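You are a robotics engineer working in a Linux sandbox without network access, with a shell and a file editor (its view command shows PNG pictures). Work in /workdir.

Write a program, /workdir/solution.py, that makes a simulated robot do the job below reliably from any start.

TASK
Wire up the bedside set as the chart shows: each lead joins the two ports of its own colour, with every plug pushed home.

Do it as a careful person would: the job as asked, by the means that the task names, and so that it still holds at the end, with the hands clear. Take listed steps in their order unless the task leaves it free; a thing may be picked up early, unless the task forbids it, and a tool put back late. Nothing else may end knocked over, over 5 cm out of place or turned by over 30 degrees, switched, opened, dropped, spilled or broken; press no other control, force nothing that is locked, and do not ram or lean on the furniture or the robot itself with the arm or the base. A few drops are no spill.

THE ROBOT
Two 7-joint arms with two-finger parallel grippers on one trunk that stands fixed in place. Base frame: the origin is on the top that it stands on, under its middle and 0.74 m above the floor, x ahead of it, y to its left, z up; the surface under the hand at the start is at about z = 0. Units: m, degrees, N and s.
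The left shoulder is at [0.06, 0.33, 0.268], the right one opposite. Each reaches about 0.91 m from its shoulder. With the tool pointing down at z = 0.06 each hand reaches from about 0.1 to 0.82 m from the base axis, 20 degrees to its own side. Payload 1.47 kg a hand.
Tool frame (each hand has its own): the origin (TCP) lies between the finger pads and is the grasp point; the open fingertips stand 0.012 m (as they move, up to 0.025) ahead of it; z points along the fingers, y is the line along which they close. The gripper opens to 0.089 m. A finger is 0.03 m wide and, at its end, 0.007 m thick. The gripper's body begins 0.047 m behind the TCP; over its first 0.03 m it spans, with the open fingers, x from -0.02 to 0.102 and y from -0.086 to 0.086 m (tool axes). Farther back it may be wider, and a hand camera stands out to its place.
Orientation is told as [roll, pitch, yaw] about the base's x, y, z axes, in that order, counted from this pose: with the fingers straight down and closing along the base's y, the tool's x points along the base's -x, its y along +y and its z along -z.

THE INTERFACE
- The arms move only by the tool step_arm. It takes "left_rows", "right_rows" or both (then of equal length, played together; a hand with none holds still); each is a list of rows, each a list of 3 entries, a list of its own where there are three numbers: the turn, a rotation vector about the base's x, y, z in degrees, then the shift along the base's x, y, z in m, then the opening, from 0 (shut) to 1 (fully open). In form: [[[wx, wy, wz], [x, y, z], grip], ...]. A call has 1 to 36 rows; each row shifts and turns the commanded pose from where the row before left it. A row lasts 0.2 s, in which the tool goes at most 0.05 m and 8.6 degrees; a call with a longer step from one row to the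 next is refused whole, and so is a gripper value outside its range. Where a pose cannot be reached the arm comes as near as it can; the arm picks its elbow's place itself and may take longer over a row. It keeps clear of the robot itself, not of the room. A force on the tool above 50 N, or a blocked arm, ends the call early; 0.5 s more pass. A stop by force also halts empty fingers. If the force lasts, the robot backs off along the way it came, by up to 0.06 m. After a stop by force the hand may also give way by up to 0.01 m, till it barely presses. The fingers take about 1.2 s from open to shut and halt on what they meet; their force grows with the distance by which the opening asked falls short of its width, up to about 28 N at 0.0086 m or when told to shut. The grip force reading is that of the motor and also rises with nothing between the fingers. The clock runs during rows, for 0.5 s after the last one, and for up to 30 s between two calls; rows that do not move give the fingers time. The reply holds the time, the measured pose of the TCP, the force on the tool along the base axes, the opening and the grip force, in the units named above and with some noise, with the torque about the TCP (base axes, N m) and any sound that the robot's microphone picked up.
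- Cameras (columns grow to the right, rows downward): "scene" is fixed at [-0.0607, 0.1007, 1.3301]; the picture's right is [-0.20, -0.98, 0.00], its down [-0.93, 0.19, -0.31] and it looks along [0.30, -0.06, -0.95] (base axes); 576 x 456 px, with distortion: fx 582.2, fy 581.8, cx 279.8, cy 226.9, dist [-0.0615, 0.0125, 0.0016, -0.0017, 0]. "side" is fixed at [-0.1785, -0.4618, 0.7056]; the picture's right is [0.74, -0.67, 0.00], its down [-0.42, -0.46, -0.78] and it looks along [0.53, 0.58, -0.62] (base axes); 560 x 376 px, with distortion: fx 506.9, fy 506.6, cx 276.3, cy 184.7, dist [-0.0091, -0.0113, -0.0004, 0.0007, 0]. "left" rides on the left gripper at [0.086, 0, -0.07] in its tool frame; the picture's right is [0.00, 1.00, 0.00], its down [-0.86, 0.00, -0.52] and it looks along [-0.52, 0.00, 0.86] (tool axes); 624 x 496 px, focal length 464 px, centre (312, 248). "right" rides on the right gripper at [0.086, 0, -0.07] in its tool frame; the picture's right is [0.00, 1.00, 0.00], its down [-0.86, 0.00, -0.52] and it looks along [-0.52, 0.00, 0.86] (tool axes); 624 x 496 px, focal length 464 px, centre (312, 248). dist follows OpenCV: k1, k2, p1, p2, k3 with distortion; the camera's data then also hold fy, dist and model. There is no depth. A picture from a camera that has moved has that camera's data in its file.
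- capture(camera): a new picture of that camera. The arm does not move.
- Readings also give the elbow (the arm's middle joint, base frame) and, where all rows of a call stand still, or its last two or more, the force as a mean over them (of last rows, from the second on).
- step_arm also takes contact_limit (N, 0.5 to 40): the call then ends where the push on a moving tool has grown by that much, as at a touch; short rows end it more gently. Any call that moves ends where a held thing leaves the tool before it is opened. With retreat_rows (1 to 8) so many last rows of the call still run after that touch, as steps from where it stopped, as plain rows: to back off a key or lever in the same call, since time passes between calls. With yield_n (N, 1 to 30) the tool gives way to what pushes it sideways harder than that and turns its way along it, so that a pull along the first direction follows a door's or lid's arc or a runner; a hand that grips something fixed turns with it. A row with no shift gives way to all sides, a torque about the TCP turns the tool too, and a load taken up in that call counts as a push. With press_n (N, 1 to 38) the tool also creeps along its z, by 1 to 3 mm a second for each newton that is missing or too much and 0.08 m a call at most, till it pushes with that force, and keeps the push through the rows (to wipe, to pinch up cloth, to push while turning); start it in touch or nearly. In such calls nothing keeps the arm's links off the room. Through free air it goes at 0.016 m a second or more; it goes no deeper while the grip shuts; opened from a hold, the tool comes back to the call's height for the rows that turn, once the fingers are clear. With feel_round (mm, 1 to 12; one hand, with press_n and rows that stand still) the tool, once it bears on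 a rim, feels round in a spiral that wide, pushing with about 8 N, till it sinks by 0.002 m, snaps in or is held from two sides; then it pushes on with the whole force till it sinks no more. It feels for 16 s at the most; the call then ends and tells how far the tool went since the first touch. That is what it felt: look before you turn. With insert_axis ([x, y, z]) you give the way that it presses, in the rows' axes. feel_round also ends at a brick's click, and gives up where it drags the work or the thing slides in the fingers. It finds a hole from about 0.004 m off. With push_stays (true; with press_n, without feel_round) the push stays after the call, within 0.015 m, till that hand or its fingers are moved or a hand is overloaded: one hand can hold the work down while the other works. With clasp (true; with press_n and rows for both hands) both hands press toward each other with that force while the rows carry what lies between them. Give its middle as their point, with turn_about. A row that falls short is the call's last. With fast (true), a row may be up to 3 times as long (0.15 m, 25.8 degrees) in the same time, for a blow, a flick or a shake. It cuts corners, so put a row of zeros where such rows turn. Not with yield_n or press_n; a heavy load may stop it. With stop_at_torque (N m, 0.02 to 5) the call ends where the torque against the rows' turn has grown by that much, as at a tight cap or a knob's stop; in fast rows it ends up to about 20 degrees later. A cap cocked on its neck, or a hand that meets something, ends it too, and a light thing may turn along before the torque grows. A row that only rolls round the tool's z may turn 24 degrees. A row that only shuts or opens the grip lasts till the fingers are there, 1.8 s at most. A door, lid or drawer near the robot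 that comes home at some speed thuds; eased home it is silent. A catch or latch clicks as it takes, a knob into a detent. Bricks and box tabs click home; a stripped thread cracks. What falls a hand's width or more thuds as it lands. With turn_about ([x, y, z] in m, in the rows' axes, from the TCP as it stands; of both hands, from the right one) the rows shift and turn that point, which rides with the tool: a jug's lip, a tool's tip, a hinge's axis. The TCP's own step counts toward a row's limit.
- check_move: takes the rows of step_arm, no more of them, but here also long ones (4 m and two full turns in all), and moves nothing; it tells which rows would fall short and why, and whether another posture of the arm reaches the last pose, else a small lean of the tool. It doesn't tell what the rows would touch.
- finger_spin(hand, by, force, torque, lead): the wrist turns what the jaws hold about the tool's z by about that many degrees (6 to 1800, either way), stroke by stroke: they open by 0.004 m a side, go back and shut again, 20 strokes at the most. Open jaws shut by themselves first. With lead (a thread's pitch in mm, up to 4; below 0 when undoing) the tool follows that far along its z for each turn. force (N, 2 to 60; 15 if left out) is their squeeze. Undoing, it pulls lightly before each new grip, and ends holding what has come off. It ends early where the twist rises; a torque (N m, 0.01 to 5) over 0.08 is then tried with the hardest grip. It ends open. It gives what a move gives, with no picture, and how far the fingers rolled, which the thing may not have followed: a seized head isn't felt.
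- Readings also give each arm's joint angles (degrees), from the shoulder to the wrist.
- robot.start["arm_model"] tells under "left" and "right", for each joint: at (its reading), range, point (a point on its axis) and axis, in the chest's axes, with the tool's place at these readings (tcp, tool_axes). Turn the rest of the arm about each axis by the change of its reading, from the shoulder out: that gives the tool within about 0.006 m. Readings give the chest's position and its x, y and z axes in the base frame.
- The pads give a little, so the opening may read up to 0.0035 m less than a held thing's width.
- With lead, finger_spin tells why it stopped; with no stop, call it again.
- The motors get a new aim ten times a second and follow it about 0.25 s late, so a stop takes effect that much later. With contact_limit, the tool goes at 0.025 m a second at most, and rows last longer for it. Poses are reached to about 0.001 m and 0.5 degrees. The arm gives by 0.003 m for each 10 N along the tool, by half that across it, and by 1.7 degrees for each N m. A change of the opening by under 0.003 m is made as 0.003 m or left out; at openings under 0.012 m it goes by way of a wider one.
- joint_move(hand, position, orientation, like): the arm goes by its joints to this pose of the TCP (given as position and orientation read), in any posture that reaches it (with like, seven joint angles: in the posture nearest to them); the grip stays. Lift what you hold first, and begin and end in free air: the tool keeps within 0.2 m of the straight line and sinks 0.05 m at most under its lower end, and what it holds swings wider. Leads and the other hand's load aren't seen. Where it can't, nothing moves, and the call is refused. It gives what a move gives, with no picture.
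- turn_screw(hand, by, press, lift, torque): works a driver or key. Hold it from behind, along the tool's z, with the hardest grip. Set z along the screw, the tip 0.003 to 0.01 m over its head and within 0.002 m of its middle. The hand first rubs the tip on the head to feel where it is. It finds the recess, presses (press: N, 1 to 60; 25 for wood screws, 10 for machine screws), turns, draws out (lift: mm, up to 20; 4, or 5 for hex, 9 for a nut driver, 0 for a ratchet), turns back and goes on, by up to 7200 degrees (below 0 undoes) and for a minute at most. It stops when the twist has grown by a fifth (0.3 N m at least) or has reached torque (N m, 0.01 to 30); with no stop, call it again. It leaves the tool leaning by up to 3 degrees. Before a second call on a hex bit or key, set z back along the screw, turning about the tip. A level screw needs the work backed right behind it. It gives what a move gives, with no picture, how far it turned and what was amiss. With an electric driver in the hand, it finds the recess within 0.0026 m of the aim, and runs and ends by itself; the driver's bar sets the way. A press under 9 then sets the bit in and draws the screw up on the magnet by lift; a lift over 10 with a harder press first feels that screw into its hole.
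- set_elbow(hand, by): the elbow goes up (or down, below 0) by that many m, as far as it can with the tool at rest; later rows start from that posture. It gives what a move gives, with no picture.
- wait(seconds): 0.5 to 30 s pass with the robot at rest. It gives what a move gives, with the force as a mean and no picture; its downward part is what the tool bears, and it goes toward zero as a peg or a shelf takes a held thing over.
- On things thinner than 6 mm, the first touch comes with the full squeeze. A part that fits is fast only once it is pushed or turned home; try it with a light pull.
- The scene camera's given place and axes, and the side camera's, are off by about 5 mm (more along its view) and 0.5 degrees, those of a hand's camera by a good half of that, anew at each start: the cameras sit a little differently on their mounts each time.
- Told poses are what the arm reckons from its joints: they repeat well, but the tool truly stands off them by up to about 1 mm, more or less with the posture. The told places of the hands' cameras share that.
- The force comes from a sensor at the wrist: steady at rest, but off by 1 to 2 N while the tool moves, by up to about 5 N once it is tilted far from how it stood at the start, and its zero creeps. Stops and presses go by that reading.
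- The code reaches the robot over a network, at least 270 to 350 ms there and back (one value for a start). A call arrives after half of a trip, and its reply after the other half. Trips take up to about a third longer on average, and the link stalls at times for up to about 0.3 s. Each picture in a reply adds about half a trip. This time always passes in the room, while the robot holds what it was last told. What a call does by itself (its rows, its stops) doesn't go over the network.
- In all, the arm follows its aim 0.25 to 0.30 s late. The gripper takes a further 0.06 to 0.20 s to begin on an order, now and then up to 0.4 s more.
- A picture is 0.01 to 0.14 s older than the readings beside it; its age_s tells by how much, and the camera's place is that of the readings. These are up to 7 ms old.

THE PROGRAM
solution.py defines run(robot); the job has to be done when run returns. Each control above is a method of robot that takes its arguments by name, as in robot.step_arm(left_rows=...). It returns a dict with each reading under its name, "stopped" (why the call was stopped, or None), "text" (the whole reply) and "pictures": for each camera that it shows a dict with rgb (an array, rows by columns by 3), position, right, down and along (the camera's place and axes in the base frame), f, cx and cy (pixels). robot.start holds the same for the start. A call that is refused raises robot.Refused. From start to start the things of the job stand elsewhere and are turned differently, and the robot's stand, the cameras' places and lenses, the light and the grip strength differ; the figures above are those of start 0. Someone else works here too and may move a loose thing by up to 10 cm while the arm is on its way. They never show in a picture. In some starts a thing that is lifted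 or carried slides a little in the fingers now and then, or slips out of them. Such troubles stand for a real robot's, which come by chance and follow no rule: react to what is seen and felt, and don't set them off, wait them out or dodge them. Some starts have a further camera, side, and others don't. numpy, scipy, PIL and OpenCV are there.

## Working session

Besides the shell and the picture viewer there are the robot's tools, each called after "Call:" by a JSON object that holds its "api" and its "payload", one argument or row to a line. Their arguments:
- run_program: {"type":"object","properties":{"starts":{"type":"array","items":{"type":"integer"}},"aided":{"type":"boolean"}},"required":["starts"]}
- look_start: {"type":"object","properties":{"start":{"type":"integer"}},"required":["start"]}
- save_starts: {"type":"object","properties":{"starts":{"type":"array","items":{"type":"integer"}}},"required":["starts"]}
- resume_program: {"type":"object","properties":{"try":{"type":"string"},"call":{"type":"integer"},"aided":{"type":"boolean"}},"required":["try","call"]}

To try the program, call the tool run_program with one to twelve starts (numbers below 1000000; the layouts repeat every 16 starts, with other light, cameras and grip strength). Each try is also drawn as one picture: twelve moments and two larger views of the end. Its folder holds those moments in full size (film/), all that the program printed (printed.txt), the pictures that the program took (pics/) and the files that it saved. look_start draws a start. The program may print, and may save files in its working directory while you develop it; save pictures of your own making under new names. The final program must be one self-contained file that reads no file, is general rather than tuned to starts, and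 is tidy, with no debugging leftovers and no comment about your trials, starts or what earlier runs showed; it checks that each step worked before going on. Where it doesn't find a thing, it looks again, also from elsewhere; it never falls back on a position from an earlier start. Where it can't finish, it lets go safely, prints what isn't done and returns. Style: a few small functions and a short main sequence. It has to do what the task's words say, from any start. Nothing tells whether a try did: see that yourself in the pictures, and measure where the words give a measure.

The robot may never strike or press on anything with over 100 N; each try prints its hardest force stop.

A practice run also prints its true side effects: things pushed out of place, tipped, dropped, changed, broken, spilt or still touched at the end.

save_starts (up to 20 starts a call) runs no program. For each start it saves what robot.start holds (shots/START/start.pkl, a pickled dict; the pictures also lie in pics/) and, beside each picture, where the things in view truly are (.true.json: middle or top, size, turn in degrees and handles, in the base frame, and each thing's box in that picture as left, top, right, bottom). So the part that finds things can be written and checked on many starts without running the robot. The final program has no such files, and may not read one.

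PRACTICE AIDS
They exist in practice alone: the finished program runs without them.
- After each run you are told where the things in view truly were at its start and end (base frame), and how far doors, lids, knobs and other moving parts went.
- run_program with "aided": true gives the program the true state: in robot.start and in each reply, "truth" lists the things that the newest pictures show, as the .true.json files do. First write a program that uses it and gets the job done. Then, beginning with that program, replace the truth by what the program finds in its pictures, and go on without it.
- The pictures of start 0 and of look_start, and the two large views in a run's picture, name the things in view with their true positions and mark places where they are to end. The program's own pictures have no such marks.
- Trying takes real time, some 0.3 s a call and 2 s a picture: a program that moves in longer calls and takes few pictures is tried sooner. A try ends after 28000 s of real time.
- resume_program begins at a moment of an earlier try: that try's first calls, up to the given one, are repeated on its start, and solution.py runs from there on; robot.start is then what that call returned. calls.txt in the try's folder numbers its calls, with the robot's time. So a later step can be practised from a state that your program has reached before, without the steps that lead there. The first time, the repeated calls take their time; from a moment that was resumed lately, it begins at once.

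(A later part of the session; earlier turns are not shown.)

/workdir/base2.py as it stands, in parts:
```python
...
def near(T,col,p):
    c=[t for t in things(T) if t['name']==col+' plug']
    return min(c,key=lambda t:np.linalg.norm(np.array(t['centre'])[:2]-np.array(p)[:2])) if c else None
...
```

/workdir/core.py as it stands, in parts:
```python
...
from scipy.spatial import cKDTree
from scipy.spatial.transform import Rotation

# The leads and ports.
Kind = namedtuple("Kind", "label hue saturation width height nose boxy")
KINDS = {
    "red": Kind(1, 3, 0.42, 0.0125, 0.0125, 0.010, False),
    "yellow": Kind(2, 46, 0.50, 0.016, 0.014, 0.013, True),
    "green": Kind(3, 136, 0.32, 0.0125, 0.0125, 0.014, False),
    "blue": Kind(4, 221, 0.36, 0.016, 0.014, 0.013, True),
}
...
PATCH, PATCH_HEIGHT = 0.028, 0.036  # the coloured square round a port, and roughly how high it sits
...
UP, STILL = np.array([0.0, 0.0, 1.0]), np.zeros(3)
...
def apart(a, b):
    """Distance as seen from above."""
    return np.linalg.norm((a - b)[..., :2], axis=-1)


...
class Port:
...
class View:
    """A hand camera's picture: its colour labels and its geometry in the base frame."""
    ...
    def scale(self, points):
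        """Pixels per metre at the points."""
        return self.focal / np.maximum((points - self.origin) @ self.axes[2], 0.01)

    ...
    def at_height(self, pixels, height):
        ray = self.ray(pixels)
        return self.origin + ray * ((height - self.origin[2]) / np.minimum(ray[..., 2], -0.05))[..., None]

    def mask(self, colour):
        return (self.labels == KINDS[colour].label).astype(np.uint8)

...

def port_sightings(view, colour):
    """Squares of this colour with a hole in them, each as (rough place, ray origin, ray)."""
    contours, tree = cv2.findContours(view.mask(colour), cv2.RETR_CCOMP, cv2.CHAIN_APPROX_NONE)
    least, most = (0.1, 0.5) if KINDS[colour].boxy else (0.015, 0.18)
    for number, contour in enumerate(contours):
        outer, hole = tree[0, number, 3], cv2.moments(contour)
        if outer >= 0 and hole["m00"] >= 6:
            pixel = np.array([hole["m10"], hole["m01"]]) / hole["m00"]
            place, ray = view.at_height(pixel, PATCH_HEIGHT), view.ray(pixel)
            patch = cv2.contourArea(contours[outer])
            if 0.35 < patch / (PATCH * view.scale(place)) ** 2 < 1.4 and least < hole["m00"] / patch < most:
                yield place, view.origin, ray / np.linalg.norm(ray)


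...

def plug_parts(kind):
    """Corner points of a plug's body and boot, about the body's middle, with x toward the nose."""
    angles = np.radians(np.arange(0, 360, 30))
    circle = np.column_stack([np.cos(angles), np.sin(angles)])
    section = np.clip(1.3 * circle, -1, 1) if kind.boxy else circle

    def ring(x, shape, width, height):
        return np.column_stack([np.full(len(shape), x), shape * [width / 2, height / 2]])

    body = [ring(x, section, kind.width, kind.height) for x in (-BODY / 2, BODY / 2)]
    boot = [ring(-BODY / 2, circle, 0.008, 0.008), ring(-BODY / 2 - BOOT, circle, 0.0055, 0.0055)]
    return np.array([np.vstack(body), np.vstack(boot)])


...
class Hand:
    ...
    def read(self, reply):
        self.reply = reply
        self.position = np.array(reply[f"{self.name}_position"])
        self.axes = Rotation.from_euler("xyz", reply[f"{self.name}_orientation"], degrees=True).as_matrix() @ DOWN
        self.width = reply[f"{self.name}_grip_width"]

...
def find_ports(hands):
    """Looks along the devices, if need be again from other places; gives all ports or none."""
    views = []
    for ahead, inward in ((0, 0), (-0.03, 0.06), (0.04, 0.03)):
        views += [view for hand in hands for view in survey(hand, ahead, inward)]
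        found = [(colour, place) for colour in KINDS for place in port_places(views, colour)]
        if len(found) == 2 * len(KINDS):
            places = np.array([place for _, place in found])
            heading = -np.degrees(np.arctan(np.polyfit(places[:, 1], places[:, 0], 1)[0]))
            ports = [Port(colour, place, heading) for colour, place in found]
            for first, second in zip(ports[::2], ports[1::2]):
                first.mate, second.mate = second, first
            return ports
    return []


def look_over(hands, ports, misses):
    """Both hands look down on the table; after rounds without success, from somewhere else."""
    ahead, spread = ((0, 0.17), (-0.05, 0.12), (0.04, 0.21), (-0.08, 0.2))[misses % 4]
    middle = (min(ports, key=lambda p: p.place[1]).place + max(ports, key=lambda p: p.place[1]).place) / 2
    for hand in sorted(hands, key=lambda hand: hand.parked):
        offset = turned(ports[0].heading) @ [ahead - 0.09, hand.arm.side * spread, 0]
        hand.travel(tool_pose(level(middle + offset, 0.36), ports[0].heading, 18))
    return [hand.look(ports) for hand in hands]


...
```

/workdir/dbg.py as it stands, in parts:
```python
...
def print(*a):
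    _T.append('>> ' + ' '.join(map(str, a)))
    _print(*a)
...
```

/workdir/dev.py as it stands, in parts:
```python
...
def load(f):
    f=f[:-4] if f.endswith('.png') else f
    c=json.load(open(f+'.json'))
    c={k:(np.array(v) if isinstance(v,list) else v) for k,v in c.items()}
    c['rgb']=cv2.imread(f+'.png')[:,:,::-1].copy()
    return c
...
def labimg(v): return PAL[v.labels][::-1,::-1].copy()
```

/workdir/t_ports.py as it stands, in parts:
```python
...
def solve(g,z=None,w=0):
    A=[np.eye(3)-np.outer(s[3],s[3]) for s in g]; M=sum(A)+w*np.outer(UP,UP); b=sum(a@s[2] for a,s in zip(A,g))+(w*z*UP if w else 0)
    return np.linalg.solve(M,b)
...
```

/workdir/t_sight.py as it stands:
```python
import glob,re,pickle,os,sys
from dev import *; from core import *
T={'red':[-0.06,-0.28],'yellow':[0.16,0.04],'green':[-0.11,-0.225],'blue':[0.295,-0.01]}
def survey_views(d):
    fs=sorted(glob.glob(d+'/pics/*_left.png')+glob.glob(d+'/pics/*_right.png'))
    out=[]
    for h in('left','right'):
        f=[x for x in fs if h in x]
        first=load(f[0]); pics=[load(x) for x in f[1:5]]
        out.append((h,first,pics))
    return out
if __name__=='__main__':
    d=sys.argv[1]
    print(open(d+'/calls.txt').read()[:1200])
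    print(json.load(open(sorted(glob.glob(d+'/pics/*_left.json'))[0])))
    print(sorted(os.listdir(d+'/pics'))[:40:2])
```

```bash
cd /workdir; cat > t_sight2.py <<'EOF'
import glob,re,pickle,os,sys
from dev import *; from core import *
from t_sight import survey_views, T
rows=[]; VIEWS={}
for d in sorted(glob.glob('runs/02[3-7]_*')+glob.glob('runs/03[01]_*')):
    sh={'left':np.zeros(3),'right':np.zeros(3)}
    if os.path.exists(d+'/trace.txt'):
        sh.update({h:np.array(eval(v)) for h,v in re.findall(r'## shift (\w+) (\S+)',open(d+'/trace.txt').read())})
    n=int(d.split('start')[1])%16; off=np.array([-0.05,-0.05,0]) if n==7 else np.array([0,0.1,0]) if n in(10,11) else np.zeros(3)
    try: S=survey_views(d)
    except Exception as e: print(d,'skip',e); continue
    views=[View(p,sh[h]) for h,_,pics in S for p in pics]
    VIEWS[d]=(views,off)
    for k,view in enumerate(views):
      for colour in KINDS:
        contours, tree = cv2.findContours(view.mask(colour), cv2.RETR_CCOMP, cv2.CHAIN_APPROX_NONE)
        least, most = (0.1, 0.5) if KINDS[colour].boxy else (0.015, 0.18)
        for number, contour in enumerate(contours):
            outer, hole = tree[0, number, 3], cv2.moments(contour)
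            if outer >= 0 and hole["m00"] >= 6:
                pixel = np.array([hole["m10"], hole["m01"]]) / hole["m00"]
                place = view.at_height(pixel, PATCH_HEIGHT)
                m=cv2.moments(contours[outer]); patch=m['m00']; side=PATCH*view.scale(place)
                if 0.35 < patch / side ** 2 < 1.4 and least < hole["m00"] / patch < most:
                    true=min(apart(place,off+[0.4285,y,0]) for y in T[colour])<0.015
                    offc=np.linalg.norm(pixel-np.array([m['m10'],m['m01']])/patch)/side
                    sol=patch/cv2.contourArea(cv2.convexHull(contours[outer]))
                    nh=sum(1 for j in range(len(contours)) if tree[0,j,3]==outer and cv2.contourArea(contours[j])>=6)
                    rows.append((d,k,colour,true,offc,sol,nh,patch/side**2,hole['m00']/patch,place))
pickle.dump(VIEWS,open('views.pkl','wb'))
print(len(VIEWS))
for t in(True,False):
    R=[r for r in rows if r[3]==t]; A=np.array([r[4:9] for r in R]); print(t,len(R))
    print(np.percentile(A,[0,0.5,2,10,50,90,98,99.5,100],axis=0).round(3))
for r in rows:
    if not r[3] or r[4]>0.1 or r[5]<0.85 or r[6]>1: print(r[0][5:],r[1],r[2],r[3],np.round(r[4:9],2),r[9].round(3))
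EOF
python3 t_sight2.py | cut -c1-150 | head -120
```

```text
53
True 1398
[[0.009 0.876 1.    0.526 0.032]
 [0.014 0.947 1.    0.563 0.036]
 [0.016 0.958 1.    0.587 0.039]
 [0.019 0.962 1.    0.639 0.041]
 [0.023 0.97  1.    0.77  0.191]
 [0.028 0.983 1.    0.823 0.238]
 [0.066 0.99  1.    0.849 0.255]
 [0.116 0.993 1.    0.873 0.29 ]
 [0.2   0.997 2.    1.001 0.304]]
False 69
[[2.000e-03 6.370e-01 1.000e+00 3.580e-01 1.500e-02]
 [2.000e-03 6.460e-01 1.000e+00 3.610e-01 1.500e-02]
 [3.000e-03 6.630e-01 1.000e+00 3.670e-01 1.600e-02]
 [8.000e-03 7.010e-01 1.000e+00 3.970e-01 1.800e-02]
 [3.170e-01 7.980e-01 1.000e+00 5.920e-01 8.500e-02]
 [4.050e-01 9.820e-01 1.280e+01 1.066e+00 1.730e-01]
 [5.080e-01 9.850e-01 2.700e+01 1.122e+00 1.780e-01]
 [6.260e-01 9.860e-01 2.700e+01 1.126e+00 1.780e-01]
 [6.730e-01 9.860e-01 2.700e+01 1.127e+00 1.780e-01]]
023_start64 4 red True [0.1  0.88 1.   0.95 0.06] [ 0.429 -0.281  0.036]
023_start64 4 green False [0.04 0.97 1.   0.59 0.13] [ 0.482 -0.256  0.036]
023_start64 5 green False [0.01 0.97 1.   0.52 0.17] [ 0.484 -0.28   0.036]
023_start67 4 green False [0.38 0.75 1.   1.04 0.09] [ 0.482 -0.255  0.036]
023_start68 4 green False [0.02 0.98 5.   0.55 0.17] [ 0.481 -0.258  0.036]
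023_start68 4 green False [0.37 0.71 8.   0.4  0.02] [ 0.466 -0.234  0.036]
023_start75 6 red True [0.15 0.97 1.   0.6  0.11] [0.429 0.04  0.036]
023_start79 4 green False [0.39 0.76 1.   1.05 0.09] [ 0.48  -0.256  0.036]
025_start69 6 red True [0.13 0.89 1.   0.93 0.05] [ 0.429 -0.281  0.036]
025_start70 4 green False [0.37 0.75 1.   1.01 0.11] [ 0.48  -0.255  0.036]
025_start70 7 yellow True [0.1  0.99 1.   0.59 0.3 ] [0.431 0.163 0.036]
025_start73 4 green False [ 0.18  0.98 12.    0.52  0.02] [ 0.481 -0.252  0.036]
025_start73 4 green False [0.29 0.66 8.   0.37 0.02] [ 0.469 -0.232  0.036]
025_start73 4 green False [0.39 0.66 8.   0.37 0.02] [ 0.468 -0.229  0.036]
025_start73 4 green False [0.37 0.66 8.   0.36 0.04] [ 0.461 -0.237  0.036]
025_start76 4 green False [0.4  0.8  1.   1.12 0.08] [ 0.479 -0.257  0.036]
025_start76 5 green False [0.45 0.83 3.   1.08 0.02] [ 0.49  -0.259  0.036]
025_start76 5 green False [0.06 0.83 3.   1.06 0.02] [ 0.483 -0.268  0.036]
025_start76 5 green False [0.35 0.83 3.   1.07 0.07] [ 0.482 -0.279  0.036]
025_start77 4 green False [0.36 0.98 7.   0.5  0.02] [ 0.462 -0.256  0.036]
025_start77 4 green False [0.15 0.8  7.   0.48 0.05] [ 0.47  -0.236  0.036]
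025_start81 4 green False [ 0.39  0.77 10.    1.07  0.09] [ 0.481 -0.255  0.036]
025_start84 4 green False [0.03 0.98 1.   0.57 0.17] [ 0.48  -0.256  0.036]
025_start91 6 red True [0.19 0.98 1.   0.53 0.11] [0.428 0.041 0.036]
026_start100 4 green False [0.02 0.98 1.   0.59 0.14] [ 0.478 -0.255  0.036]
026_start100 5 green False [0.35 0.79 1.   1.03 0.08] [ 0.484 -0.279  0.036]
026_start100 6 green False [0.33 0.64 1.   0.71 0.03] [ 0.496 -0.284  0.036]
026_start101 6 red True [0.11 0.9  1.   0.89 0.06] [ 0.428 -0.28   0.036]
026_start103 5 green False [0.32 0.76 1.   0.82 0.08] [ 0.418 -0.342  0.036]
026_start106 5 green False [0.37 0.78 1.   1.03 0.09] [ 0.481 -0.154  0.036]
026_start106 6 red True [0.12 0.98 1.   0.61 0.1 ] [0.429 0.04  0.036]
026_start107 6 red True [0.2  0.97 1.   0.53 0.12] [0.429 0.041 0.036]
026_start111 6 yellow True [0.11 0.98 1.   0.64 0.27] [0.429 0.04  0.036]
026_start96 4 red True [0.13 0.88 1.   1.   0.06] [ 0.427 -0.279  0.036]
026_start96 4 green False [0.08 0.96 1.   0.62 0.1 ] [ 0.481 -0.254  0.036]
026_start96 5 green False [0.38 0.75 1.   1.06 0.08] [ 0.483 -0.279  0.036]
026_start96 6 green False [0.03 0.97 1.   0.5  0.17] [ 0.487 -0.304  0.036]
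026_start98 7 yellow True [0.1  0.98 1.   0.58 0.3 ] [0.428 0.161 0.036]
027_start102 4 green False [0.39 0.79 1.   1.09 0.09] [ 0.48  -0.258  0.036]
027_start102 5 green False [0.   0.98 1.   0.54 0.16] [ 0.484 -0.281  0.036]
027_start102 6 yellow True [0.12 0.97 1.   0.66 0.27] [0.43  0.04  0.036]
027_start108 4 green False [0.01 0.98 1.   0.59 0.16] [ 0.48  -0.257  0.036]
027_start108 5 green False [0.46 0.8  2.   1.07 0.02] [ 0.493 -0.26   0.036]
027_start108 5 green False [0.36 0.8  2.   1.06 0.08] [ 0.486 -0.281  0.036]
027_start108 6 green False [0.05 0.79 2.   0.97 0.02] [ 0.49  -0.295  0.036]
027_start108 6 green False [0.38 0.79 2.   0.98 0.09] [ 0.491 -0.307  0.036]
027_start109 4 green False [0.15 0.77 2.   0.45 0.06] [ 0.47  -0.236  0.036]
027_start113 2 yellow True [0.03 0.97 2.   0.69 0.2 ] [0.426 0.159 0.036]
027_start113 3 yellow True [0.05 0.98 2.   0.7  0.19] [0.427 0.16  0.036]
027_start113 4 green False [0.41 0.8  2.   1.13 0.09] [ 0.483 -0.257  0.036]
027_start113 4 green False [0.46 0.8  2.   1.04 0.02] [ 0.476 -0.235  0.036]
027_start113 5 green False [0.   0.98 1.   0.53 0.17] [ 0.487 -0.281  0.036]
027_start114 4 green False [0.01 0.98 1.   0.55 0.18] [ 0.481 -0.257  0.036]
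027_start114 5 green False [0.   0.98 1.   0.53 0.18] [ 0.484 -0.281  0.036]
027_start123 5 green False [0.05 0.97 1.   0.6  0.14] [ 0.479 -0.154  0.036]
027_start123 6 green False [0.33 0.77 1.   1.02 0.09] [ 0.484 -0.177  0.036]
027_start123 7 green False [0.01 0.98 1.   0.57 0.16] [ 0.488 -0.202  0.036]
027_start127 4 green False [ 0.36  0.72 27.    1.01  0.1 ] [ 0.479 -0.256  0.036]
027_start127 4 green False [5.3e-01 7.2e-01 2.7e+01 9.7e-01 2.0e-02] [ 0.479 -0.233  0.036]
027_start127 4 green False [6.7e-01 7.2e-01 2.7e+01 8.9e-01 2.0e-02] [ 0.463 -0.233  0.036]
027_start127 5 green False [0.12 0.7  1.   0.4  0.02] [ 0.484 -0.255  0.036]
030_start1600 4 red True [0.12 0.88 1.   0.94 0.06] [ 0.426 -0.278  0.036]
030_start1600 4 green False [0.06 0.97 1.   0.57 0.15] [ 0.479 -0.253  0.036]
030_start1602 4 green False [0.   0.99 1.   0.56 0.16] [ 0.477 -0.256  0.036]
030_start1602 5 green False [0.35 0.78 1.   0.99 0.08] [ 0.48  -0.279  0.036]
030_start1603 4 green False [0.04 0.98 1.   0.56 0.17] [ 0.478 -0.257  0.036]
030_start1603 7 yellow True [0.1  0.99 1.   0.6  0.28] [0.428 0.161 0.036]
030_start1604 6 yellow True [0.11 0.98 1.   0.63 0.28] [0.427 0.036 0.036]
030_start1605 4 green False [0.01 0.98 1.   0.55 0.18] [ 0.477 -0.26   0.036]
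030_start1605 5 green False [0.33 0.75 1.   0.93 0.1 ] [ 0.48  -0.282  0.036]
030_start1605 6 red True [0.11 0.89 1.   0.89 0.05] [ 0.426 -0.281  0.036]
030_start1606 4 green False [0.38 0.76 1.   1.02 0.11] [ 0.48  -0.261  0.036]
030_start1606 6 yellow True [0.11 0.98 1.   0.68 0.26] [0.43  0.037 0.036]
030_start1607 5 green False [0.   0.97 1.   0.46 0.17] [ 0.421 -0.349  0.036]
031_start1608 4 green False [ 0.37  0.98 12.    0.5   0.03] [ 0.488 -0.253  0.036]
031_start1608 4 green False [ 0.34  0.98 12.    0.45  0.03] [ 0.462 -0.26   0.036]
031_start1608 4 green False [ 0.33  0.7  16.    0.4   0.02] [ 0.485 -0.233  0.036]
031_start1608 4 green False [ 0.45  0.7  16.    0.4   0.02] [ 0.488 -0.23   0.036]
031_start1608 4 green False [ 0.21  0.7  16.    0.4   0.02] [ 0.48  -0.246  0.036]
031_start1608 4 green False [ 0.1   0.7  16.    0.38  0.02] [ 0.477 -0.238  0.036]
031_start1609 4 green False [0.4  0.77 1.   1.12 0.1 ] [ 0.481 -0.256  0.036]
031_start1609 7 yellow True [0.1  0.99 1.   0.61 0.29] [0.429 0.163 0.036]
031_start1610 2 yellow True [0.04 0.96 2.   0.64 0.2 ] [0.427 0.256 0.036]
031_start1610 5 green False [0.37 0.77 2.   1.03 0.1 ] [ 0.48  -0.154  0.036]
031_start1610 6 red True [0.18 0.97 1.   0.54 0.11] [0.427 0.04  0.036]
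031_start1611 3 green False [0.23 0.77 2.   0.68 0.03] [ 0.489 -0.185  0.036]
031_start1611 3 green False [0.18 0.77 2.   0.65 0.03] [ 0.48  -0.189  0.036]
031_start1611 5 green False [0.02 0.99 1.   0.57 0.18] [ 0.479 -0.154  0.036]
031_start1612 5 green False [0.01 0.98 1.   0.54 0.17] [ 0.481 -0.282  0.036]
031_start1613 4 green False [0.02 0.98 1.   0.57 0.18] [ 0.48  -0.255  0.036]
031_start1613 4 green False [0.16 0.81 1.   0.51 0.03] [ 0.473 -0.235  0.036]
```

```bash
cd /workdir; python3 - <<'EOF'
s=open('core.py').read()
a=s.index('def port_sightings(view, colour):'); b=s.index('def plug_parts(kind):')
new='''def middle_of(contour):
    moments = cv2.moments(contour)
    return np.array([moments["m10"], moments["m01"]]) / moments["m00"]


def port_sightings(view, colour):
    """Solid squares of this colour with a hole in the middle, each as (rough place, ray origin, ray)."""
    contours, tree = cv2.findContours(view.mask(colour), cv2.RETR_CCOMP, cv2.CHAIN_APPROX_NONE)
    least, most = (0.1, 0.5) if KINDS[colour].boxy else (0.02, 0.18)
    for number, hole in enumerate(contours):
        patch = contours[tree[0, number, 3]]
        if tree[0, number, 3] >= 0 and cv2.contourArea(hole) >= 6:
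            place, ray = view.at_height(middle_of(hole), PATCH_HEIGHT), view.ray(middle_of(hole))
            side, area = PATCH * view.scale(place), cv2.contourArea(patch)
            if (0.35 < area / side ** 2 < 1.4 and least < cv2.contourArea(hole) / area < most
                    and area > 0.85 * cv2.contourArea(cv2.convexHull(patch))
                    and apart(middle_of(hole), middle_of(patch)) < 0.25 * side):
                yield place, view.origin, ray / np.linalg.norm(ray)


def crossing(sightings, weight):
    """The point nearest to the sightings' rays, drawn toward the patches' height with this weight."""
    terms = [(np.eye(3) - np.outer(ray, ray), origin) for _, origin, ray in sightings]
    terms.append((weight * np.outer(UP, UP), PATCH_HEIGHT * UP))
    return np.linalg.solve(sum(matrix for matrix, _ in terms), sum(matrix @ point for matrix, point in terms))


def port_places(views, colour):
    """Where rays from different views cross at about the patches' height, the most often seen place first."""
    sightings, places = [list(port_sightings(view, colour)) for view in views], []
    groups = [[near[0] for in_view in sightings if (near := [s for s in in_view if apart(s[0], seed[0]) < 0.018])]
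              for in_view in sightings for seed in in_view]
    for group in sorted((group for group in groups if len(group) > 1), key=len, reverse=True):
        place = crossing(group, 0.3)
        if abs(crossing(group, 1e-6)[2] - PATCH_HEIGHT) < 0.015 and all(apart(place, p) > PATCH for p in places):
            places.append(place)
    return places


def ports_seen(views):
    """The two ports of each colour, which all lie in one row along the devices' fronts; none unless all are seen."""
    found = {colour: port_places(views, colour) for colour in KINDS}
    if any(len(places) < 2 for places in found.values()):
        return []
    x, y, _ = np.vstack(list(found.values())).T
    slope, offset = siegelslopes(x, y)
    found = {colour: [p for p in places if abs(offset + slope * p[1] - p[0]) < 0.012][:2]
             for colour, places in found.items()}
    if any(len(places) < 2 for places in found.values()):
        return []
    x, y, _ = np.vstack(list(found.values())).T
    heading = -np.degrees(np.arctan(np.polyfit(y, x, 1)[0]))
    ports = [Port(colour, place, heading) for colour, places in found.items() for place in places]
    for first, second in zip(ports[::2], ports[1::2]):
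        first.mate, second.mate = second, first
    return ports


'''
s=s[:a]+new+s[b:]
a=s.index('        found = [(colour, place) for colour in KINDS for place in port_places(views, colour)]'); b=s.index('def look_over(')
s=s[:a]+'''        ports = ports_seen(views)
        if ports:
            return ports
    return []


'''+s[b:]
s=s.replace('from scipy.spatial.transform import Rotation\n','from scipy.spatial.transform import Rotation\nfrom scipy.stats import siegelslopes\n')
open('core.py','w').write(s)
EOF
cat > t_ports2.py <<'EOF'
import pickle
from dev import *; from core import *
from t_sight import T
import core_v6
V=pickle.load(open('views.pkl','rb')); E=[]; Z=[]
for d,(views,off) in V.items():
    ports=ports_seen(views)
    cand=sum(len(port_places(views,c)) for c in KINDS)
    if not ports: print(d,'NONE',cand); continue
    err=np.array([min((p.place-(off+[0.4285,y,0.036]) for y in T[p.colour]),key=np.linalg.norm) for p in ports])*1000
    old=np.array([p for c in KINDS for p in core_v6.port_places(views,c)])
    dif=np.abs(old-np.array([p.place for p in ports])).max()*1000 if len(old)==8 else -1
    x,y,_=np.array([p.place for p in ports]).T; sl,of=siegelslopes(x,y)
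    zs=[]; ns=[]
    for p in ports:
        g=[s for v in views for s in port_sightings(v,p.colour) if apart(s[0],p.place)<0.018]; zs.append(crossing(g,1e-6)[2]-0.036); ns.append(len(g))
    print(d[5:],'cand',cand,'maxerr',np.abs(err).max(0).round(1),'vs old %.1f'%dif,'h%.2f'%ports[0].heading,'row %.1f'%(1000*np.abs(of+sl*y-x).max()),'dz %.1f'%(1000*np.abs(zs).max()),'n',min(ns))
EOF
python3 t_ports2.py; python3 -c "import scipy,sys;print(scipy.__version__,sys.version)"
```

```text
023_start64 cand 8 maxerr [0.8 0.7 0.4] vs old 0.0 h0.08 row 0.2 dz 0.8 n 2
023_start67 cand 8 maxerr [2.4 1.3 1.7] vs old 0.0 h-0.06 row 2.0 dz 2.8 n 3
023_start68 cand 8 maxerr [1.1 0.6 0.4] vs old 0.0 h0.08 row 0.8 dz 0.9 n 2
023_start71 cand 8 maxerr [1.4 0.4 0.8] vs old 0.0 h0.01 row 0.9 dz 1.2 n 2
023_start75 cand 8 maxerr [0.9 0.6 0.4] vs old 0.0 h0.06 row 0.2 dz 0.7 n 2
023_start79 cand 8 maxerr [1.3 0.4 1.6] vs old 0.0 h0.06 row 2.8 dz 3.3 n 3
runs/024_start75 NONE 1
025_start69 cand 8 maxerr [1.8 0.5 0.6] vs old 0.0 h0.12 row 0.4 dz 1.1 n 3
025_start70 cand 8 maxerr [0.4 0.8 0.8] vs old 0.0 h0.05 row 0.2 dz 1.9 n 3
025_start72 cand 8 maxerr [1.  1.3 0.7] vs old 0.0 h0.05 row 0.4 dz 1.4 n 3
025_start73 cand 8 maxerr [2.  0.9 0.5] vs old 38.3 h-0.25 row 3.1 dz 1.0 n 3
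025_start76 cand 8 maxerr [3.5 0.5 0.7] vs old 47.9 h0.30 row 0.4 dz 1.3 n 3
025_start77 cand 8 maxerr [2.4 0.8 0.5] vs old 0.0 h-0.31 row 1.9 dz 1.0 n 3
025_start78 cand 8 maxerr [2.5 1.8 1. ] vs old 0.0 h0.16 row 2.0 dz 1.8 n 3
025_start81 cand 8 maxerr [0.8 1.2 0.6] vs old 0.0 h-0.10 row 0.5 dz 1.2 n 3
025_start84 cand 8 maxerr [1.9 1.2 1.1] vs old 0.0 h0.06 row 2.9 dz 1.8 n 2
025_start91 cand 8 maxerr [3.3 1.9 0.6] vs old 0.0 h0.24 row 0.8 dz 1.0 n 2
026_start100 cand 8 maxerr [2.1 1.  1.4] vs old 0.0 h0.01 row 2.4 dz 2.2 n 2
026_start101 cand 8 maxerr [1.1 0.2 0.1] vs old 0.0 h0.01 row 0.2 dz 0.4 n 3
026_start103 cand 8 maxerr [1.9 0.7 0.3] vs old 0.0 h0.06 row 1.0 dz 0.6 n 2
026_start106 cand 8 maxerr [2.  0.9 1. ] vs old 0.0 h0.20 row 1.3 dz 1.5 n 2
026_start107 cand 8 maxerr [0.7 0.4 1.5] vs old 0.0 h0.01 row 1.2 dz 2.2 n 2
026_start111 cand 8 maxerr [0.5 1.1 0.2] vs old 0.0 h0.02 row 0.3 dz 0.4 n 3
026_start96 cand 8 maxerr [2.  0.9 0.6] vs old 0.0 h0.00 row 0.5 dz 1.0 n 2
026_start97 cand 8 maxerr [1.6 0.6 0.5] vs old 0.0 h0.21 row 0.2 dz 1.0 n 3
026_start98 cand 8 maxerr [1.8 1.6 0.9] vs old 0.0 h0.09 row 1.1 dz 1.7 n 3
026_start99 cand 8 maxerr [2.8 1.1 1.2] vs old 0.0 h0.40 row 3.1 dz 2.1 n 3
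027_start102 cand 8 maxerr [2.4 1.  1.2] vs old 0.0 h0.17 row 2.9 dz 3.1 n 3
027_start104 cand 8 maxerr [0.9 0.6 1.1] vs old 0.0 h0.11 row 1.8 dz 2.2 n 3
027_start105 cand 8 maxerr [2.7 0.7 0.7] vs old 0.0 h0.32 row 1.3 dz 1.6 n 3
027_start108 cand 8 maxerr [1.1 0.9 0.5] vs old 0.0 h0.12 row 0.7 dz 1.0 n 3
027_start109 cand 8 maxerr [2.  0.9 0.5] vs old 0.0 h-0.14 row 0.4 dz 0.9 n 3
027_start110 cand 8 maxerr [2.1 0.8 0.7] vs old 0.0 h-0.08 row 1.5 dz 1.4 n 3
027_start113 cand 8 maxerr [1.7 0.7 1. ] vs old 0.0 h0.28 row 2.2 dz 1.6 n 3
027_start114 cand 8 maxerr [0.4 0.7 1. ] vs old 0.0 h-0.04 row 0.4 dz 1.6 n 3
027_start123 cand 8 maxerr [2.4 1.3 1.8] vs old 0.0 h-0.05 row 2.0 dz 2.9 n 2
027_start127 cand 8 maxerr [1.2 0.5 0.6] vs old 0.0 h-0.06 row 0.9 dz 1.3 n 3
030_start1600 cand 8 maxerr [4.  1.9 2. ] vs old 0.0 h-0.65 row 4.2 dz 3.8 n 2
030_start1601 cand 8 maxerr [3.8 2.4 2.4] vs old 0.0 h0.18 row 0.9 dz 3.5 n 3
030_start1602 cand 8 maxerr [2.8 2.3 2.6] vs old 0.0 h-0.28 row 3.2 dz 5.0 n 3
030_start1603 cand 8 maxerr [2.9 1.3 1.2] vs old 0.0 h-0.12 row 0.6 dz 2.2 n 3
030_start1604 cand 8 maxerr [4.7 3.1 1.4] vs old 0.0 h0.41 row 0.9 dz 2.5 n 2
030_start1605 cand 8 maxerr [2.  2.4 2.7] vs old 0.0 h0.06 row 1.2 dz 4.7 n 3
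030_start1606 cand 8 maxerr [3.5 4.1 2.4] vs old 0.0 h-0.25 row 2.3 dz 3.7 n 3
030_start1607 cand 8 maxerr [2.1 4.  1.8] vs old 0.0 h-0.33 row 3.1 dz 2.8 n 2
runs/031_start1608 NONE 8
031_start1609 cand 8 maxerr [4.1 2.9 2.4] vs old 0.0 h0.03 row 2.1 dz 4.1 n 3
031_start1610 cand 8 maxerr [2.9 3.  1.2] vs old 0.0 h-0.35 row 1.9 dz 1.9 n 2
031_start1611 cand 8 maxerr [5.4 1.5 3.1] vs old 0.0 h-0.06 row 5.7 dz 6.3 n 2
031_start1612 cand 8 maxerr [3.6 1.5 1.5] vs old 0.0 h-0.04 row 1.9 dz 2.8 n 3
031_start1613 cand 8 maxerr [2.5 4.2 1.6] vs old 0.0 h0.32 row 2.4 dz 3.9 n 3
031_start1614 cand 8 maxerr [4.1 1.  2.5] vs old 0.0 h0.11 row 1.2 dz 4.1 n 3
031_start1615 cand 8 maxerr [5.5 4.8 3.8] vs old 0.0 h-0.71 row 5.8 dz 8.0 n 3
1.16.1 3.13.15 (main, Aug  5 2026, 12:25:43) [GCC 15.3.0]
```

```bash
cd /workdir; cat > t_p3.py <<'EOF'
import pickle
from dev import *; from core import *
V=pickle.load(open('views.pkl','rb')); views,off=V['runs/031_start1608']
for c in KINDS:
    print(c,[p.round(4) for p in port_places(views,c)])
    for k,v in enumerate(views):
        for s in port_sightings(v,c): print('   ',k,s[0].round(4),s[1].round(3))
cv2.imwrite('v/p1608.png',np.hstack([labimg(views[k]) for k in (4,5,6)]))
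EOF
python3 t_p3.py; head -20 runs/032_start1608/trace.txt | cut -c1-170; grep shift runs/032_start1608/trace.txt
```

```text
red [array([ 0.4362, -0.0592,  0.0302]), array([ 0.4328, -0.2816,  0.0313])]
    3 [ 0.4309 -0.0533  0.036 ] [0.199 0.018 0.22 ]
    4 [ 0.4277 -0.2834  0.036 ] [ 0.237 -0.284  0.219]
    5 [ 0.4269 -0.2789  0.036 ] [ 0.224 -0.195  0.218]
    6 [ 0.4265 -0.275   0.036 ] [ 0.212 -0.106  0.218]
    6 [ 0.4279 -0.0633  0.036 ] [ 0.212 -0.106  0.218]
    7 [ 0.4264 -0.0589  0.036 ] [ 0.201 -0.017  0.218]
yellow [array([0.4364, 0.1663, 0.0307]), array([0.4401, 0.0433, 0.0277])]
    1 [0.4298 0.1671 0.036 ] [0.222 0.195 0.22 ]
    2 [0.43   0.1667 0.036 ] [0.21  0.107 0.22 ]
    2 [0.4305 0.0471 0.036 ] [0.21  0.107 0.22 ]
    3 [0.4304 0.1666 0.036 ] [0.199 0.018 0.22 ]
    3 [0.4307 0.0464 0.036 ] [0.199 0.018 0.22 ]
    6 [0.4286 0.0333 0.036 ] [ 0.212 -0.106  0.218]
    7 [0.4271 0.0374 0.036 ] [ 0.201 -0.017  0.218]
    7 [0.4277 0.153  0.036 ] [ 0.201 -0.017  0.218]
green [array([ 0.4375, -0.1105,  0.0288]), array([ 0.4334, -0.2273,  0.0311])]
    3 [ 0.431  -0.1031  0.036 ] [0.199 0.018 0.22 ]
    4 [ 0.428  -0.2305  0.036 ] [ 0.237 -0.284  0.219]
    5 [ 0.4274 -0.2262  0.036 ] [ 0.224 -0.195  0.218]
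    5 [ 0.4282 -0.1154  0.036 ] [ 0.224 -0.195  0.218]
    6 [ 0.4267 -0.2221  0.036 ] [ 0.212 -0.106  0.218]
    6 [ 0.4277 -0.1115  0.036 ] [ 0.212 -0.106  0.218]
    7 [ 0.426  -0.1069  0.036 ] [ 0.201 -0.017  0.218]
blue [array([ 0.4392, -0.0081,  0.0283]), array([0.4297, 0.302 , 0.0357])]
    0 [0.4293 0.3021 0.036 ] [0.236 0.284 0.219]
    1 [0.4291 0.3018 0.036 ] [0.222 0.195 0.22 ]
    2 [0.4295 0.3016 0.036 ] [0.21  0.107 0.22 ]
    2 [ 0.4307 -0.0026  0.036 ] [0.21  0.107 0.22 ]
    3 [ 0.431  -0.0034  0.036 ] [0.199 0.018 0.22 ]
    6 [ 0.4282 -0.0151  0.036 ] [ 0.212 -0.106  0.218]
    7 [ 0.4267 -0.0108  0.036 ] [ 0.201 -0.017  0.218]
1 t=2 r joint park<survey [0.3297,-0.31,0.4399] [-0.1,0.2,-60.] F[0.,-0.1,-0.1] w0.0888 elb-0.344 j4=112 j7=-115 dq2 
2 t=5 l joint survey<find_ports [0.332,0.3201,0.1796] [0.,-17.9,20.8] F[0.,0.,-0.2] w0.0888 elb0.340 j4=172 j7=-149 dq2 
4 t=6 l joint survey<find_ports [0.3217,0.2198,0.1797] [0.3,-18.1,14.3] F[0.1,-0.1,-0.2] w0.0888 elb0.351 j4=168 j7=-142 dq3 
6 t=8 l joint survey<find_ports [0.312,0.1199,0.1802] [-0.2,-18.,7.9] F[0.,0.3,-0.2] w0.0888 elb0.346 j4=159 j7=-132 dq3 
8 t=11 l joint survey<find_ports [0.3021,0.0194,0.18] [0.1,-18.1,1.1] F[0.,0.,-0.1] w0.0888 elb0.350 j4=146 j7=-109 dq0 
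## shift left [-0.0062,-0.0017,-0.0032]
10 t=14 l joint park<survey [0.3303,0.3099,0.4402] [-0.1,0.1,60.] F[0.,-0.2,-0.4] w0.0888 elb0.343 j4=112 j7=-115 dq1 
11 t=16 r joint survey<find_ports [0.3317,-0.3201,0.1803] [-0.1,-17.9,-20.8] F[-0.2,0.,0.] w0.0888 elb-0.340 j4=172 j7=-149 dq2 
13 t=18 r joint survey<find_ports [0.3222,-0.2196,0.1797] [-0.2,-18.,-14.2] F[-0.2,0.1,0.] w0.0888 elb-0.350 j4=168 j7=-142 dq3 
15 t=20 r joint survey<find_ports [0.3119,-0.1195,0.1793] [-0.1,-17.9,-8.] F[-0.3,0.,0.2] w0.0888 elb-0.345 j4=159 j7=-132 dq3 
17 t=22 r joint survey<find_ports [0.3024,-0.0195,0.1797] [0.2,-17.9,-1.5] F[-0.1,-0.4,0.2] w0.0888 elb-0.350 j4=146 j7=-109 dq0 
## shift right [0.0002,0.0008,-0.0112]
## find_ports [Port(red [0.4288,-0.0601,0.0358] 2.6) Port(red [0.4277,-0.2803,0.0364] 2.6) Port(yellow [0.4285,0.1605,0.0362] 2.6) Port(yellow [0.4292,0.0402,0.0358] 2.6)
19 t=25 r joint look_over<next_plug [0.3455,-0.1672,0.3601] [0.1,17.8,2.7] F[-0.2,0.1,-0.5] w0.0888 elb-0.347 j4=109 j7=-156 dq1 
20 t=27 l joint look_over<next_plug [0.3295,0.1733,0.3596] [-0.1,17.8,2.6] F[-0.2,-0.2,-0.1] w0.0888 elb0.357 j4=113 j7=-152 dq0 
## lying_plugs [Plug(red [0.3262,-0.0791] h-4 m0.74 c24 v0 ->-0.06) Plug(red [0.3124,-0.3162] h12 m0.70 c28 v0 ->-0.28)]
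## lying_plugs [Plug(yellow [0.3236,0.0328] h28 m0.77 c28 v0 ->0.04) Plug(yellow [0.2785,0.1488] h13 m0.72 c28 v0 ->0.16)]
## lying_plugs [Plug(green [0.4016,-0.1003] h-22 m0.67 c28 v0 ->-0.11) Plug(green [0.3749,-0.2165] h-4 m0.62 c28 v0 ->-0.24)]
## lying_plugs [Plug(blue [0.2946,-0.0194] h-6 m0.79 c28 v0 ->-0.01) Plug(blue [0.3271,0.3] h-20 m0.75 c28 v0 ->0.30)]
## next_pick [Plug(yellow [0.3236,0.0328] h28 m0.77 c28 v0 ->0.04) Grasp(left insert [0.3174,0.0295] h28 sk0 le-8 cost0.2 end[0.4054,0.0392] h3)]
## shift left [-0.0062,-0.0017,-0.0032]
## shift right [0.0002,0.0008,-0.0112]
```

```bash
cd /workdir; python3 - <<'EOF'
s=open('core.py').read()
a=s.index('def ports_seen(views):'); b=s.index('def plug_parts(kind):')
new='''def ports_seen(views):
    """The two ports of each colour, which lie in one row along the devices' fronts; none unless all are seen."""
    found = {colour: port_places(views, colour) for colour in KINDS}
    if not all(found.values()):
        return []
    slope, offset = siegelslopes(*np.vstack(list(found.values()))[:, :2].T)
    heading, ports = -np.degrees(np.arctan(slope)), []
    for colour, places in found.items():
        pair = [Port(colour, place, heading) for place in places if abs(offset + slope * place[1] - place[0]) < 0.02]
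        if len(pair) < 2:
            return []
        pair[0].mate, pair[1].mate = pair[1], pair[0]
        ports += pair[:2]
    return ports


'''
s=s[:a]+new+s[b:]
open('core.py','w').write(s)
EOF
python3 t_ports2.py | awk '{print $1,$2,$3,$(NF-6)}' | tr '\n' ';'; awk 'length>120' core.py; cat core.py dbg.py > solution.py
```

```text
023_start64 cand 8 h0.08;023_start67 cand 8 h-0.20;023_start68 cand 8 h0.09;023_start71 cand 8 h0.07;023_start75 cand 8 h0.06;023_start79 cand 8 h0.24;awk: cmd. line:1: (FILENAME=- FNR=7) fatal: attempt to access field -3
```

```bash
cd /workdir; python3 t_ports2.py | grep -o -E 'NONE.*|cand [0-9]+| h-?[0-9.]+' | tr '\n' ' '; grep -n MAX_ROUNDS solution.py; cmp <(head -$(wc -l < core.py) solution.py) core.py && echo same
```

```text
cand 8  h0.08 cand 8  h-0.20 cand 8  h0.09 cand 8  h0.07 cand 8  h0.06 cand 8  h0.24 NONE 1 cand 8  h0.13 cand 8  h0.03 cand 8  h0.07 cand 8  h-0.53 cand 8  h0.29 cand 8  h-0.46 cand 8  h0.33 cand 8  h-0.06 cand 8  h0.28 cand 8  h0.28 cand 8  h0.10 cand 8  h-0.00 cand 8  h0.14 cand 8  h0.26 cand 8  h-0.06 cand 8  h0.02 cand 8  h-0.03 cand 8  h0.21 cand 8  h0.07 cand 8  h0.65 cand 8  h-0.08 cand 8  h0.25 cand 8  h0.43 cand 8  h0.16 cand 8  h-0.12 cand 8  h0.02 cand 8  h0.43 cand 8  h-0.05 cand 8  h-0.00 cand 8  h-0.00 cand 8  h-0.21 cand 8  h0.16 cand 8  h-0.01 cand 8  h-0.13 cand 8  h0.42 cand 8  h-0.03 cand 8  h-0.33 cand 8  h-0.56 cand 8  h-0.90 cand 8  h0.16 cand 8  h-0.27 cand 8  h0.36 cand 8  h-0.21 cand 8  h0.50 cand 8  h0.19 cand 8  h-0.28 41:MAX_ROUNDS = 45
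1003:    for _ in range(MAX_ROUNDS):
same
```

Call:
{"api": "run_program", "payload": {
  "starts": [1608,73,76]
}}

```text
start 1608: the program ran to its end; ended at 490 s after 260 calls; force stops 0; side effects: none; picture: runs/033_start1608/film.png
truly, at the start (base frame, m): blue lead middle [0.201, 0.151, 0.002]; blue plug middle [0.328, 0.298, 0.007], turned -110.0 degrees; blue plug middle [0.296, -0.02, 0.007], turned -96.0 degrees; yellow lead middle [0.234, 0.065, 0.003]; yellow plug middle [0.28, 0.149, 0.007], turned -77.0 degrees; yellow plug middle [0.324, 0.033, 0.007], turned -61.0 degrees; green lead middle [0.319, -0.142, 0.003]; green plug middle [0.403, -0.1, 0.006], turned -111.0 degrees; green plug middle [0.377, -0.216, 0.006], turned -94.0 degrees; red lead middle [0.215, -0.193, 0.002]; red plug middle [0.325, -0.08, 0.006], turned -93.0 degrees; red plug middle [0.313, -0.316, 0.006], turned -79.0 degrees; wiring chart middle [0.644, -0.091, 0.15], turned -84.0 degrees; cordless handset middle [0.503, 0.362, 0.078], turned -90.0 degrees
truly, at the end (base frame, m): blue lead middle [0.298, 0.136, 0.014]; blue plug middle [0.415, 0.295, 0.036], turned -90.0 degrees; blue plug middle [0.416, -0.01, 0.036], turned -90.0 degrees; yellow lead middle [0.34, 0.101, 0.026]; yellow plug middle [0.415, 0.16, 0.036], turned -90.0 degrees; yellow plug middle [0.416, 0.04, 0.036], turned -90.0 degrees; green lead middle [0.34, -0.169, 0.025]; green plug middle [0.416, -0.11, 0.036], turned -90.0 degrees; green plug middle [0.416, -0.225, 0.036], turned -90.0 degrees; red lead middle [0.306, -0.161, 0.015]; red plug middle [0.414, -0.06, 0.036], turned -90.0 degrees; red plug middle [0.414, -0.28, 0.036], turned -90.0 degrees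; cordless handset middle [0.503, 0.362, 0.078], turned -90.0 degrees
All plugs are home.

start 73: the program ran to its end; ended at 494 s after 260 calls; force stops 0; side effects: none; picture: runs/033_start73/film.png
truly, at the start (base frame, m): blue lead middle [0.203, 0.148, 0.002]; blue plug middle [0.32, 0.303, 0.007], turned -106.0 degrees; blue plug middle [0.31, -0.016, 0.007], turned -92.0 degrees; yellow lead middle [0.291, 0.117, 0.003]; yellow plug middle [0.341, 0.198, 0.007], turned -80.0 degrees; yellow plug middle [0.38, 0.081, 0.007], turned -64.0 degrees; green lead middle [0.3, -0.139, 0.003]; green plug middle [0.394, -0.127, 0.006], turned -130.0 degrees; green plug middle [0.331, -0.227, 0.006], turned -114.0 degrees; red lead middle [0.213, -0.22, 0.002]; red plug middle [0.264, -0.071, 0.006], turned -68.0 degrees; red plug middle [0.355, -0.289, 0.006], turned -54.0 degrees; cordless handset middle [0.503, 0.362, 0.078], turned -90.0 degrees
truly, at the end (base frame, m): blue lead middle [0.298, 0.136, 0.014]; blue plug middle [0.416, 0.295, 0.036], turned -90.0 degrees; blue plug middle [0.416, -0.01, 0.036], turned -90.0 degrees; yellow lead middle [0.34, 0.101, 0.027]; yellow plug middle [0.415, 0.16, 0.036], turned -90.0 degrees; yellow plug middle [0.415, 0.04, 0.036], turned -90.0 degrees; green lead middle [0.34, -0.169, 0.026]; green plug middle [0.416, -0.11, 0.036], turned -90.0 degrees; green plug middle [0.416, -0.225, 0.036], turned -90.0 degrees; red lead middle [0.306, -0.165, 0.014]; red plug middle [0.414, -0.06, 0.035], turned -91.0 degrees; red plug middle [0.414, -0.28, 0.036], turned -90.0 degrees; cordless handset middle [0.503, 0.362, 0.078], turned -90.0 degrees
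All plugs are home.

start 76: the program ran to its end; ended at 631 s after 326 calls; force stops 1, the hardest at 50 N; side effects: none; picture: runs/033_start76/film.png
truly, at the start (base frame, m): blue lead middle [0.257, 0.133, 0.002]; blue plug middle [0.354, 0.301, 0.007], turned -99.0 degrees; blue plug middle [0.383, -0.018, 0.007], turned -86.0 degrees; yellow lead middle [0.258, 0.093, 0.003]; yellow plug middle [0.333, 0.152, 0.007], turned -100.0 degrees; yellow plug middle [0.329, 0.029, 0.007], turned -84.0 degrees; green lead middle [0.237, -0.18, 0.003]; green plug middle [0.294, -0.105, 0.006], turned -84.0 degrees; green plug middle [0.323, -0.22, 0.006], turned -68.0 degrees; red lead middle [0.253, -0.119, 0.002]; red plug middle [0.406, -0.076, 0.006], turned -122.0 degrees; red plug middle [0.278, -0.274, 0.006], turned -109.0 degrees; cordless handset middle [0.503, 0.362, 0.078], turned -90.0 degrees; wiring chart middle [0.686, -0.083, 0.15], turned -91.0 degrees
truly, at the end (base frame, m): blue lead middle [0.298, 0.135, 0.014]; blue plug middle [0.416, 0.295, 0.036], turned -90.0 degrees; blue plug middle [0.416, -0.01, 0.036], turned -90.0 degrees; yellow lead middle [0.34, 0.1, 0.025]; yellow plug middle [0.415, 0.16, 0.036], turned -90.0 degrees; yellow plug middle [0.416, 0.04, 0.036], turned -90.0 degrees; green lead middle [0.339, -0.168, 0.032]; green plug middle [0.416, -0.11, 0.036], turned -90.0 degrees; green plug middle [0.416, -0.225, 0.036], turned -89.0 degrees; red lead middle [0.306, -0.166, 0.014]; red plug middle [0.414, -0.06, 0.035], turned -89.0 degrees; red plug middle [0.414, -0.28, 0.035], turned -91.0 degrees; cordless handset middle [0.503, 0.362, 0.078], turned -90.0 degrees
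A green plug slipped out of the fingers.
All plugs are home.
```

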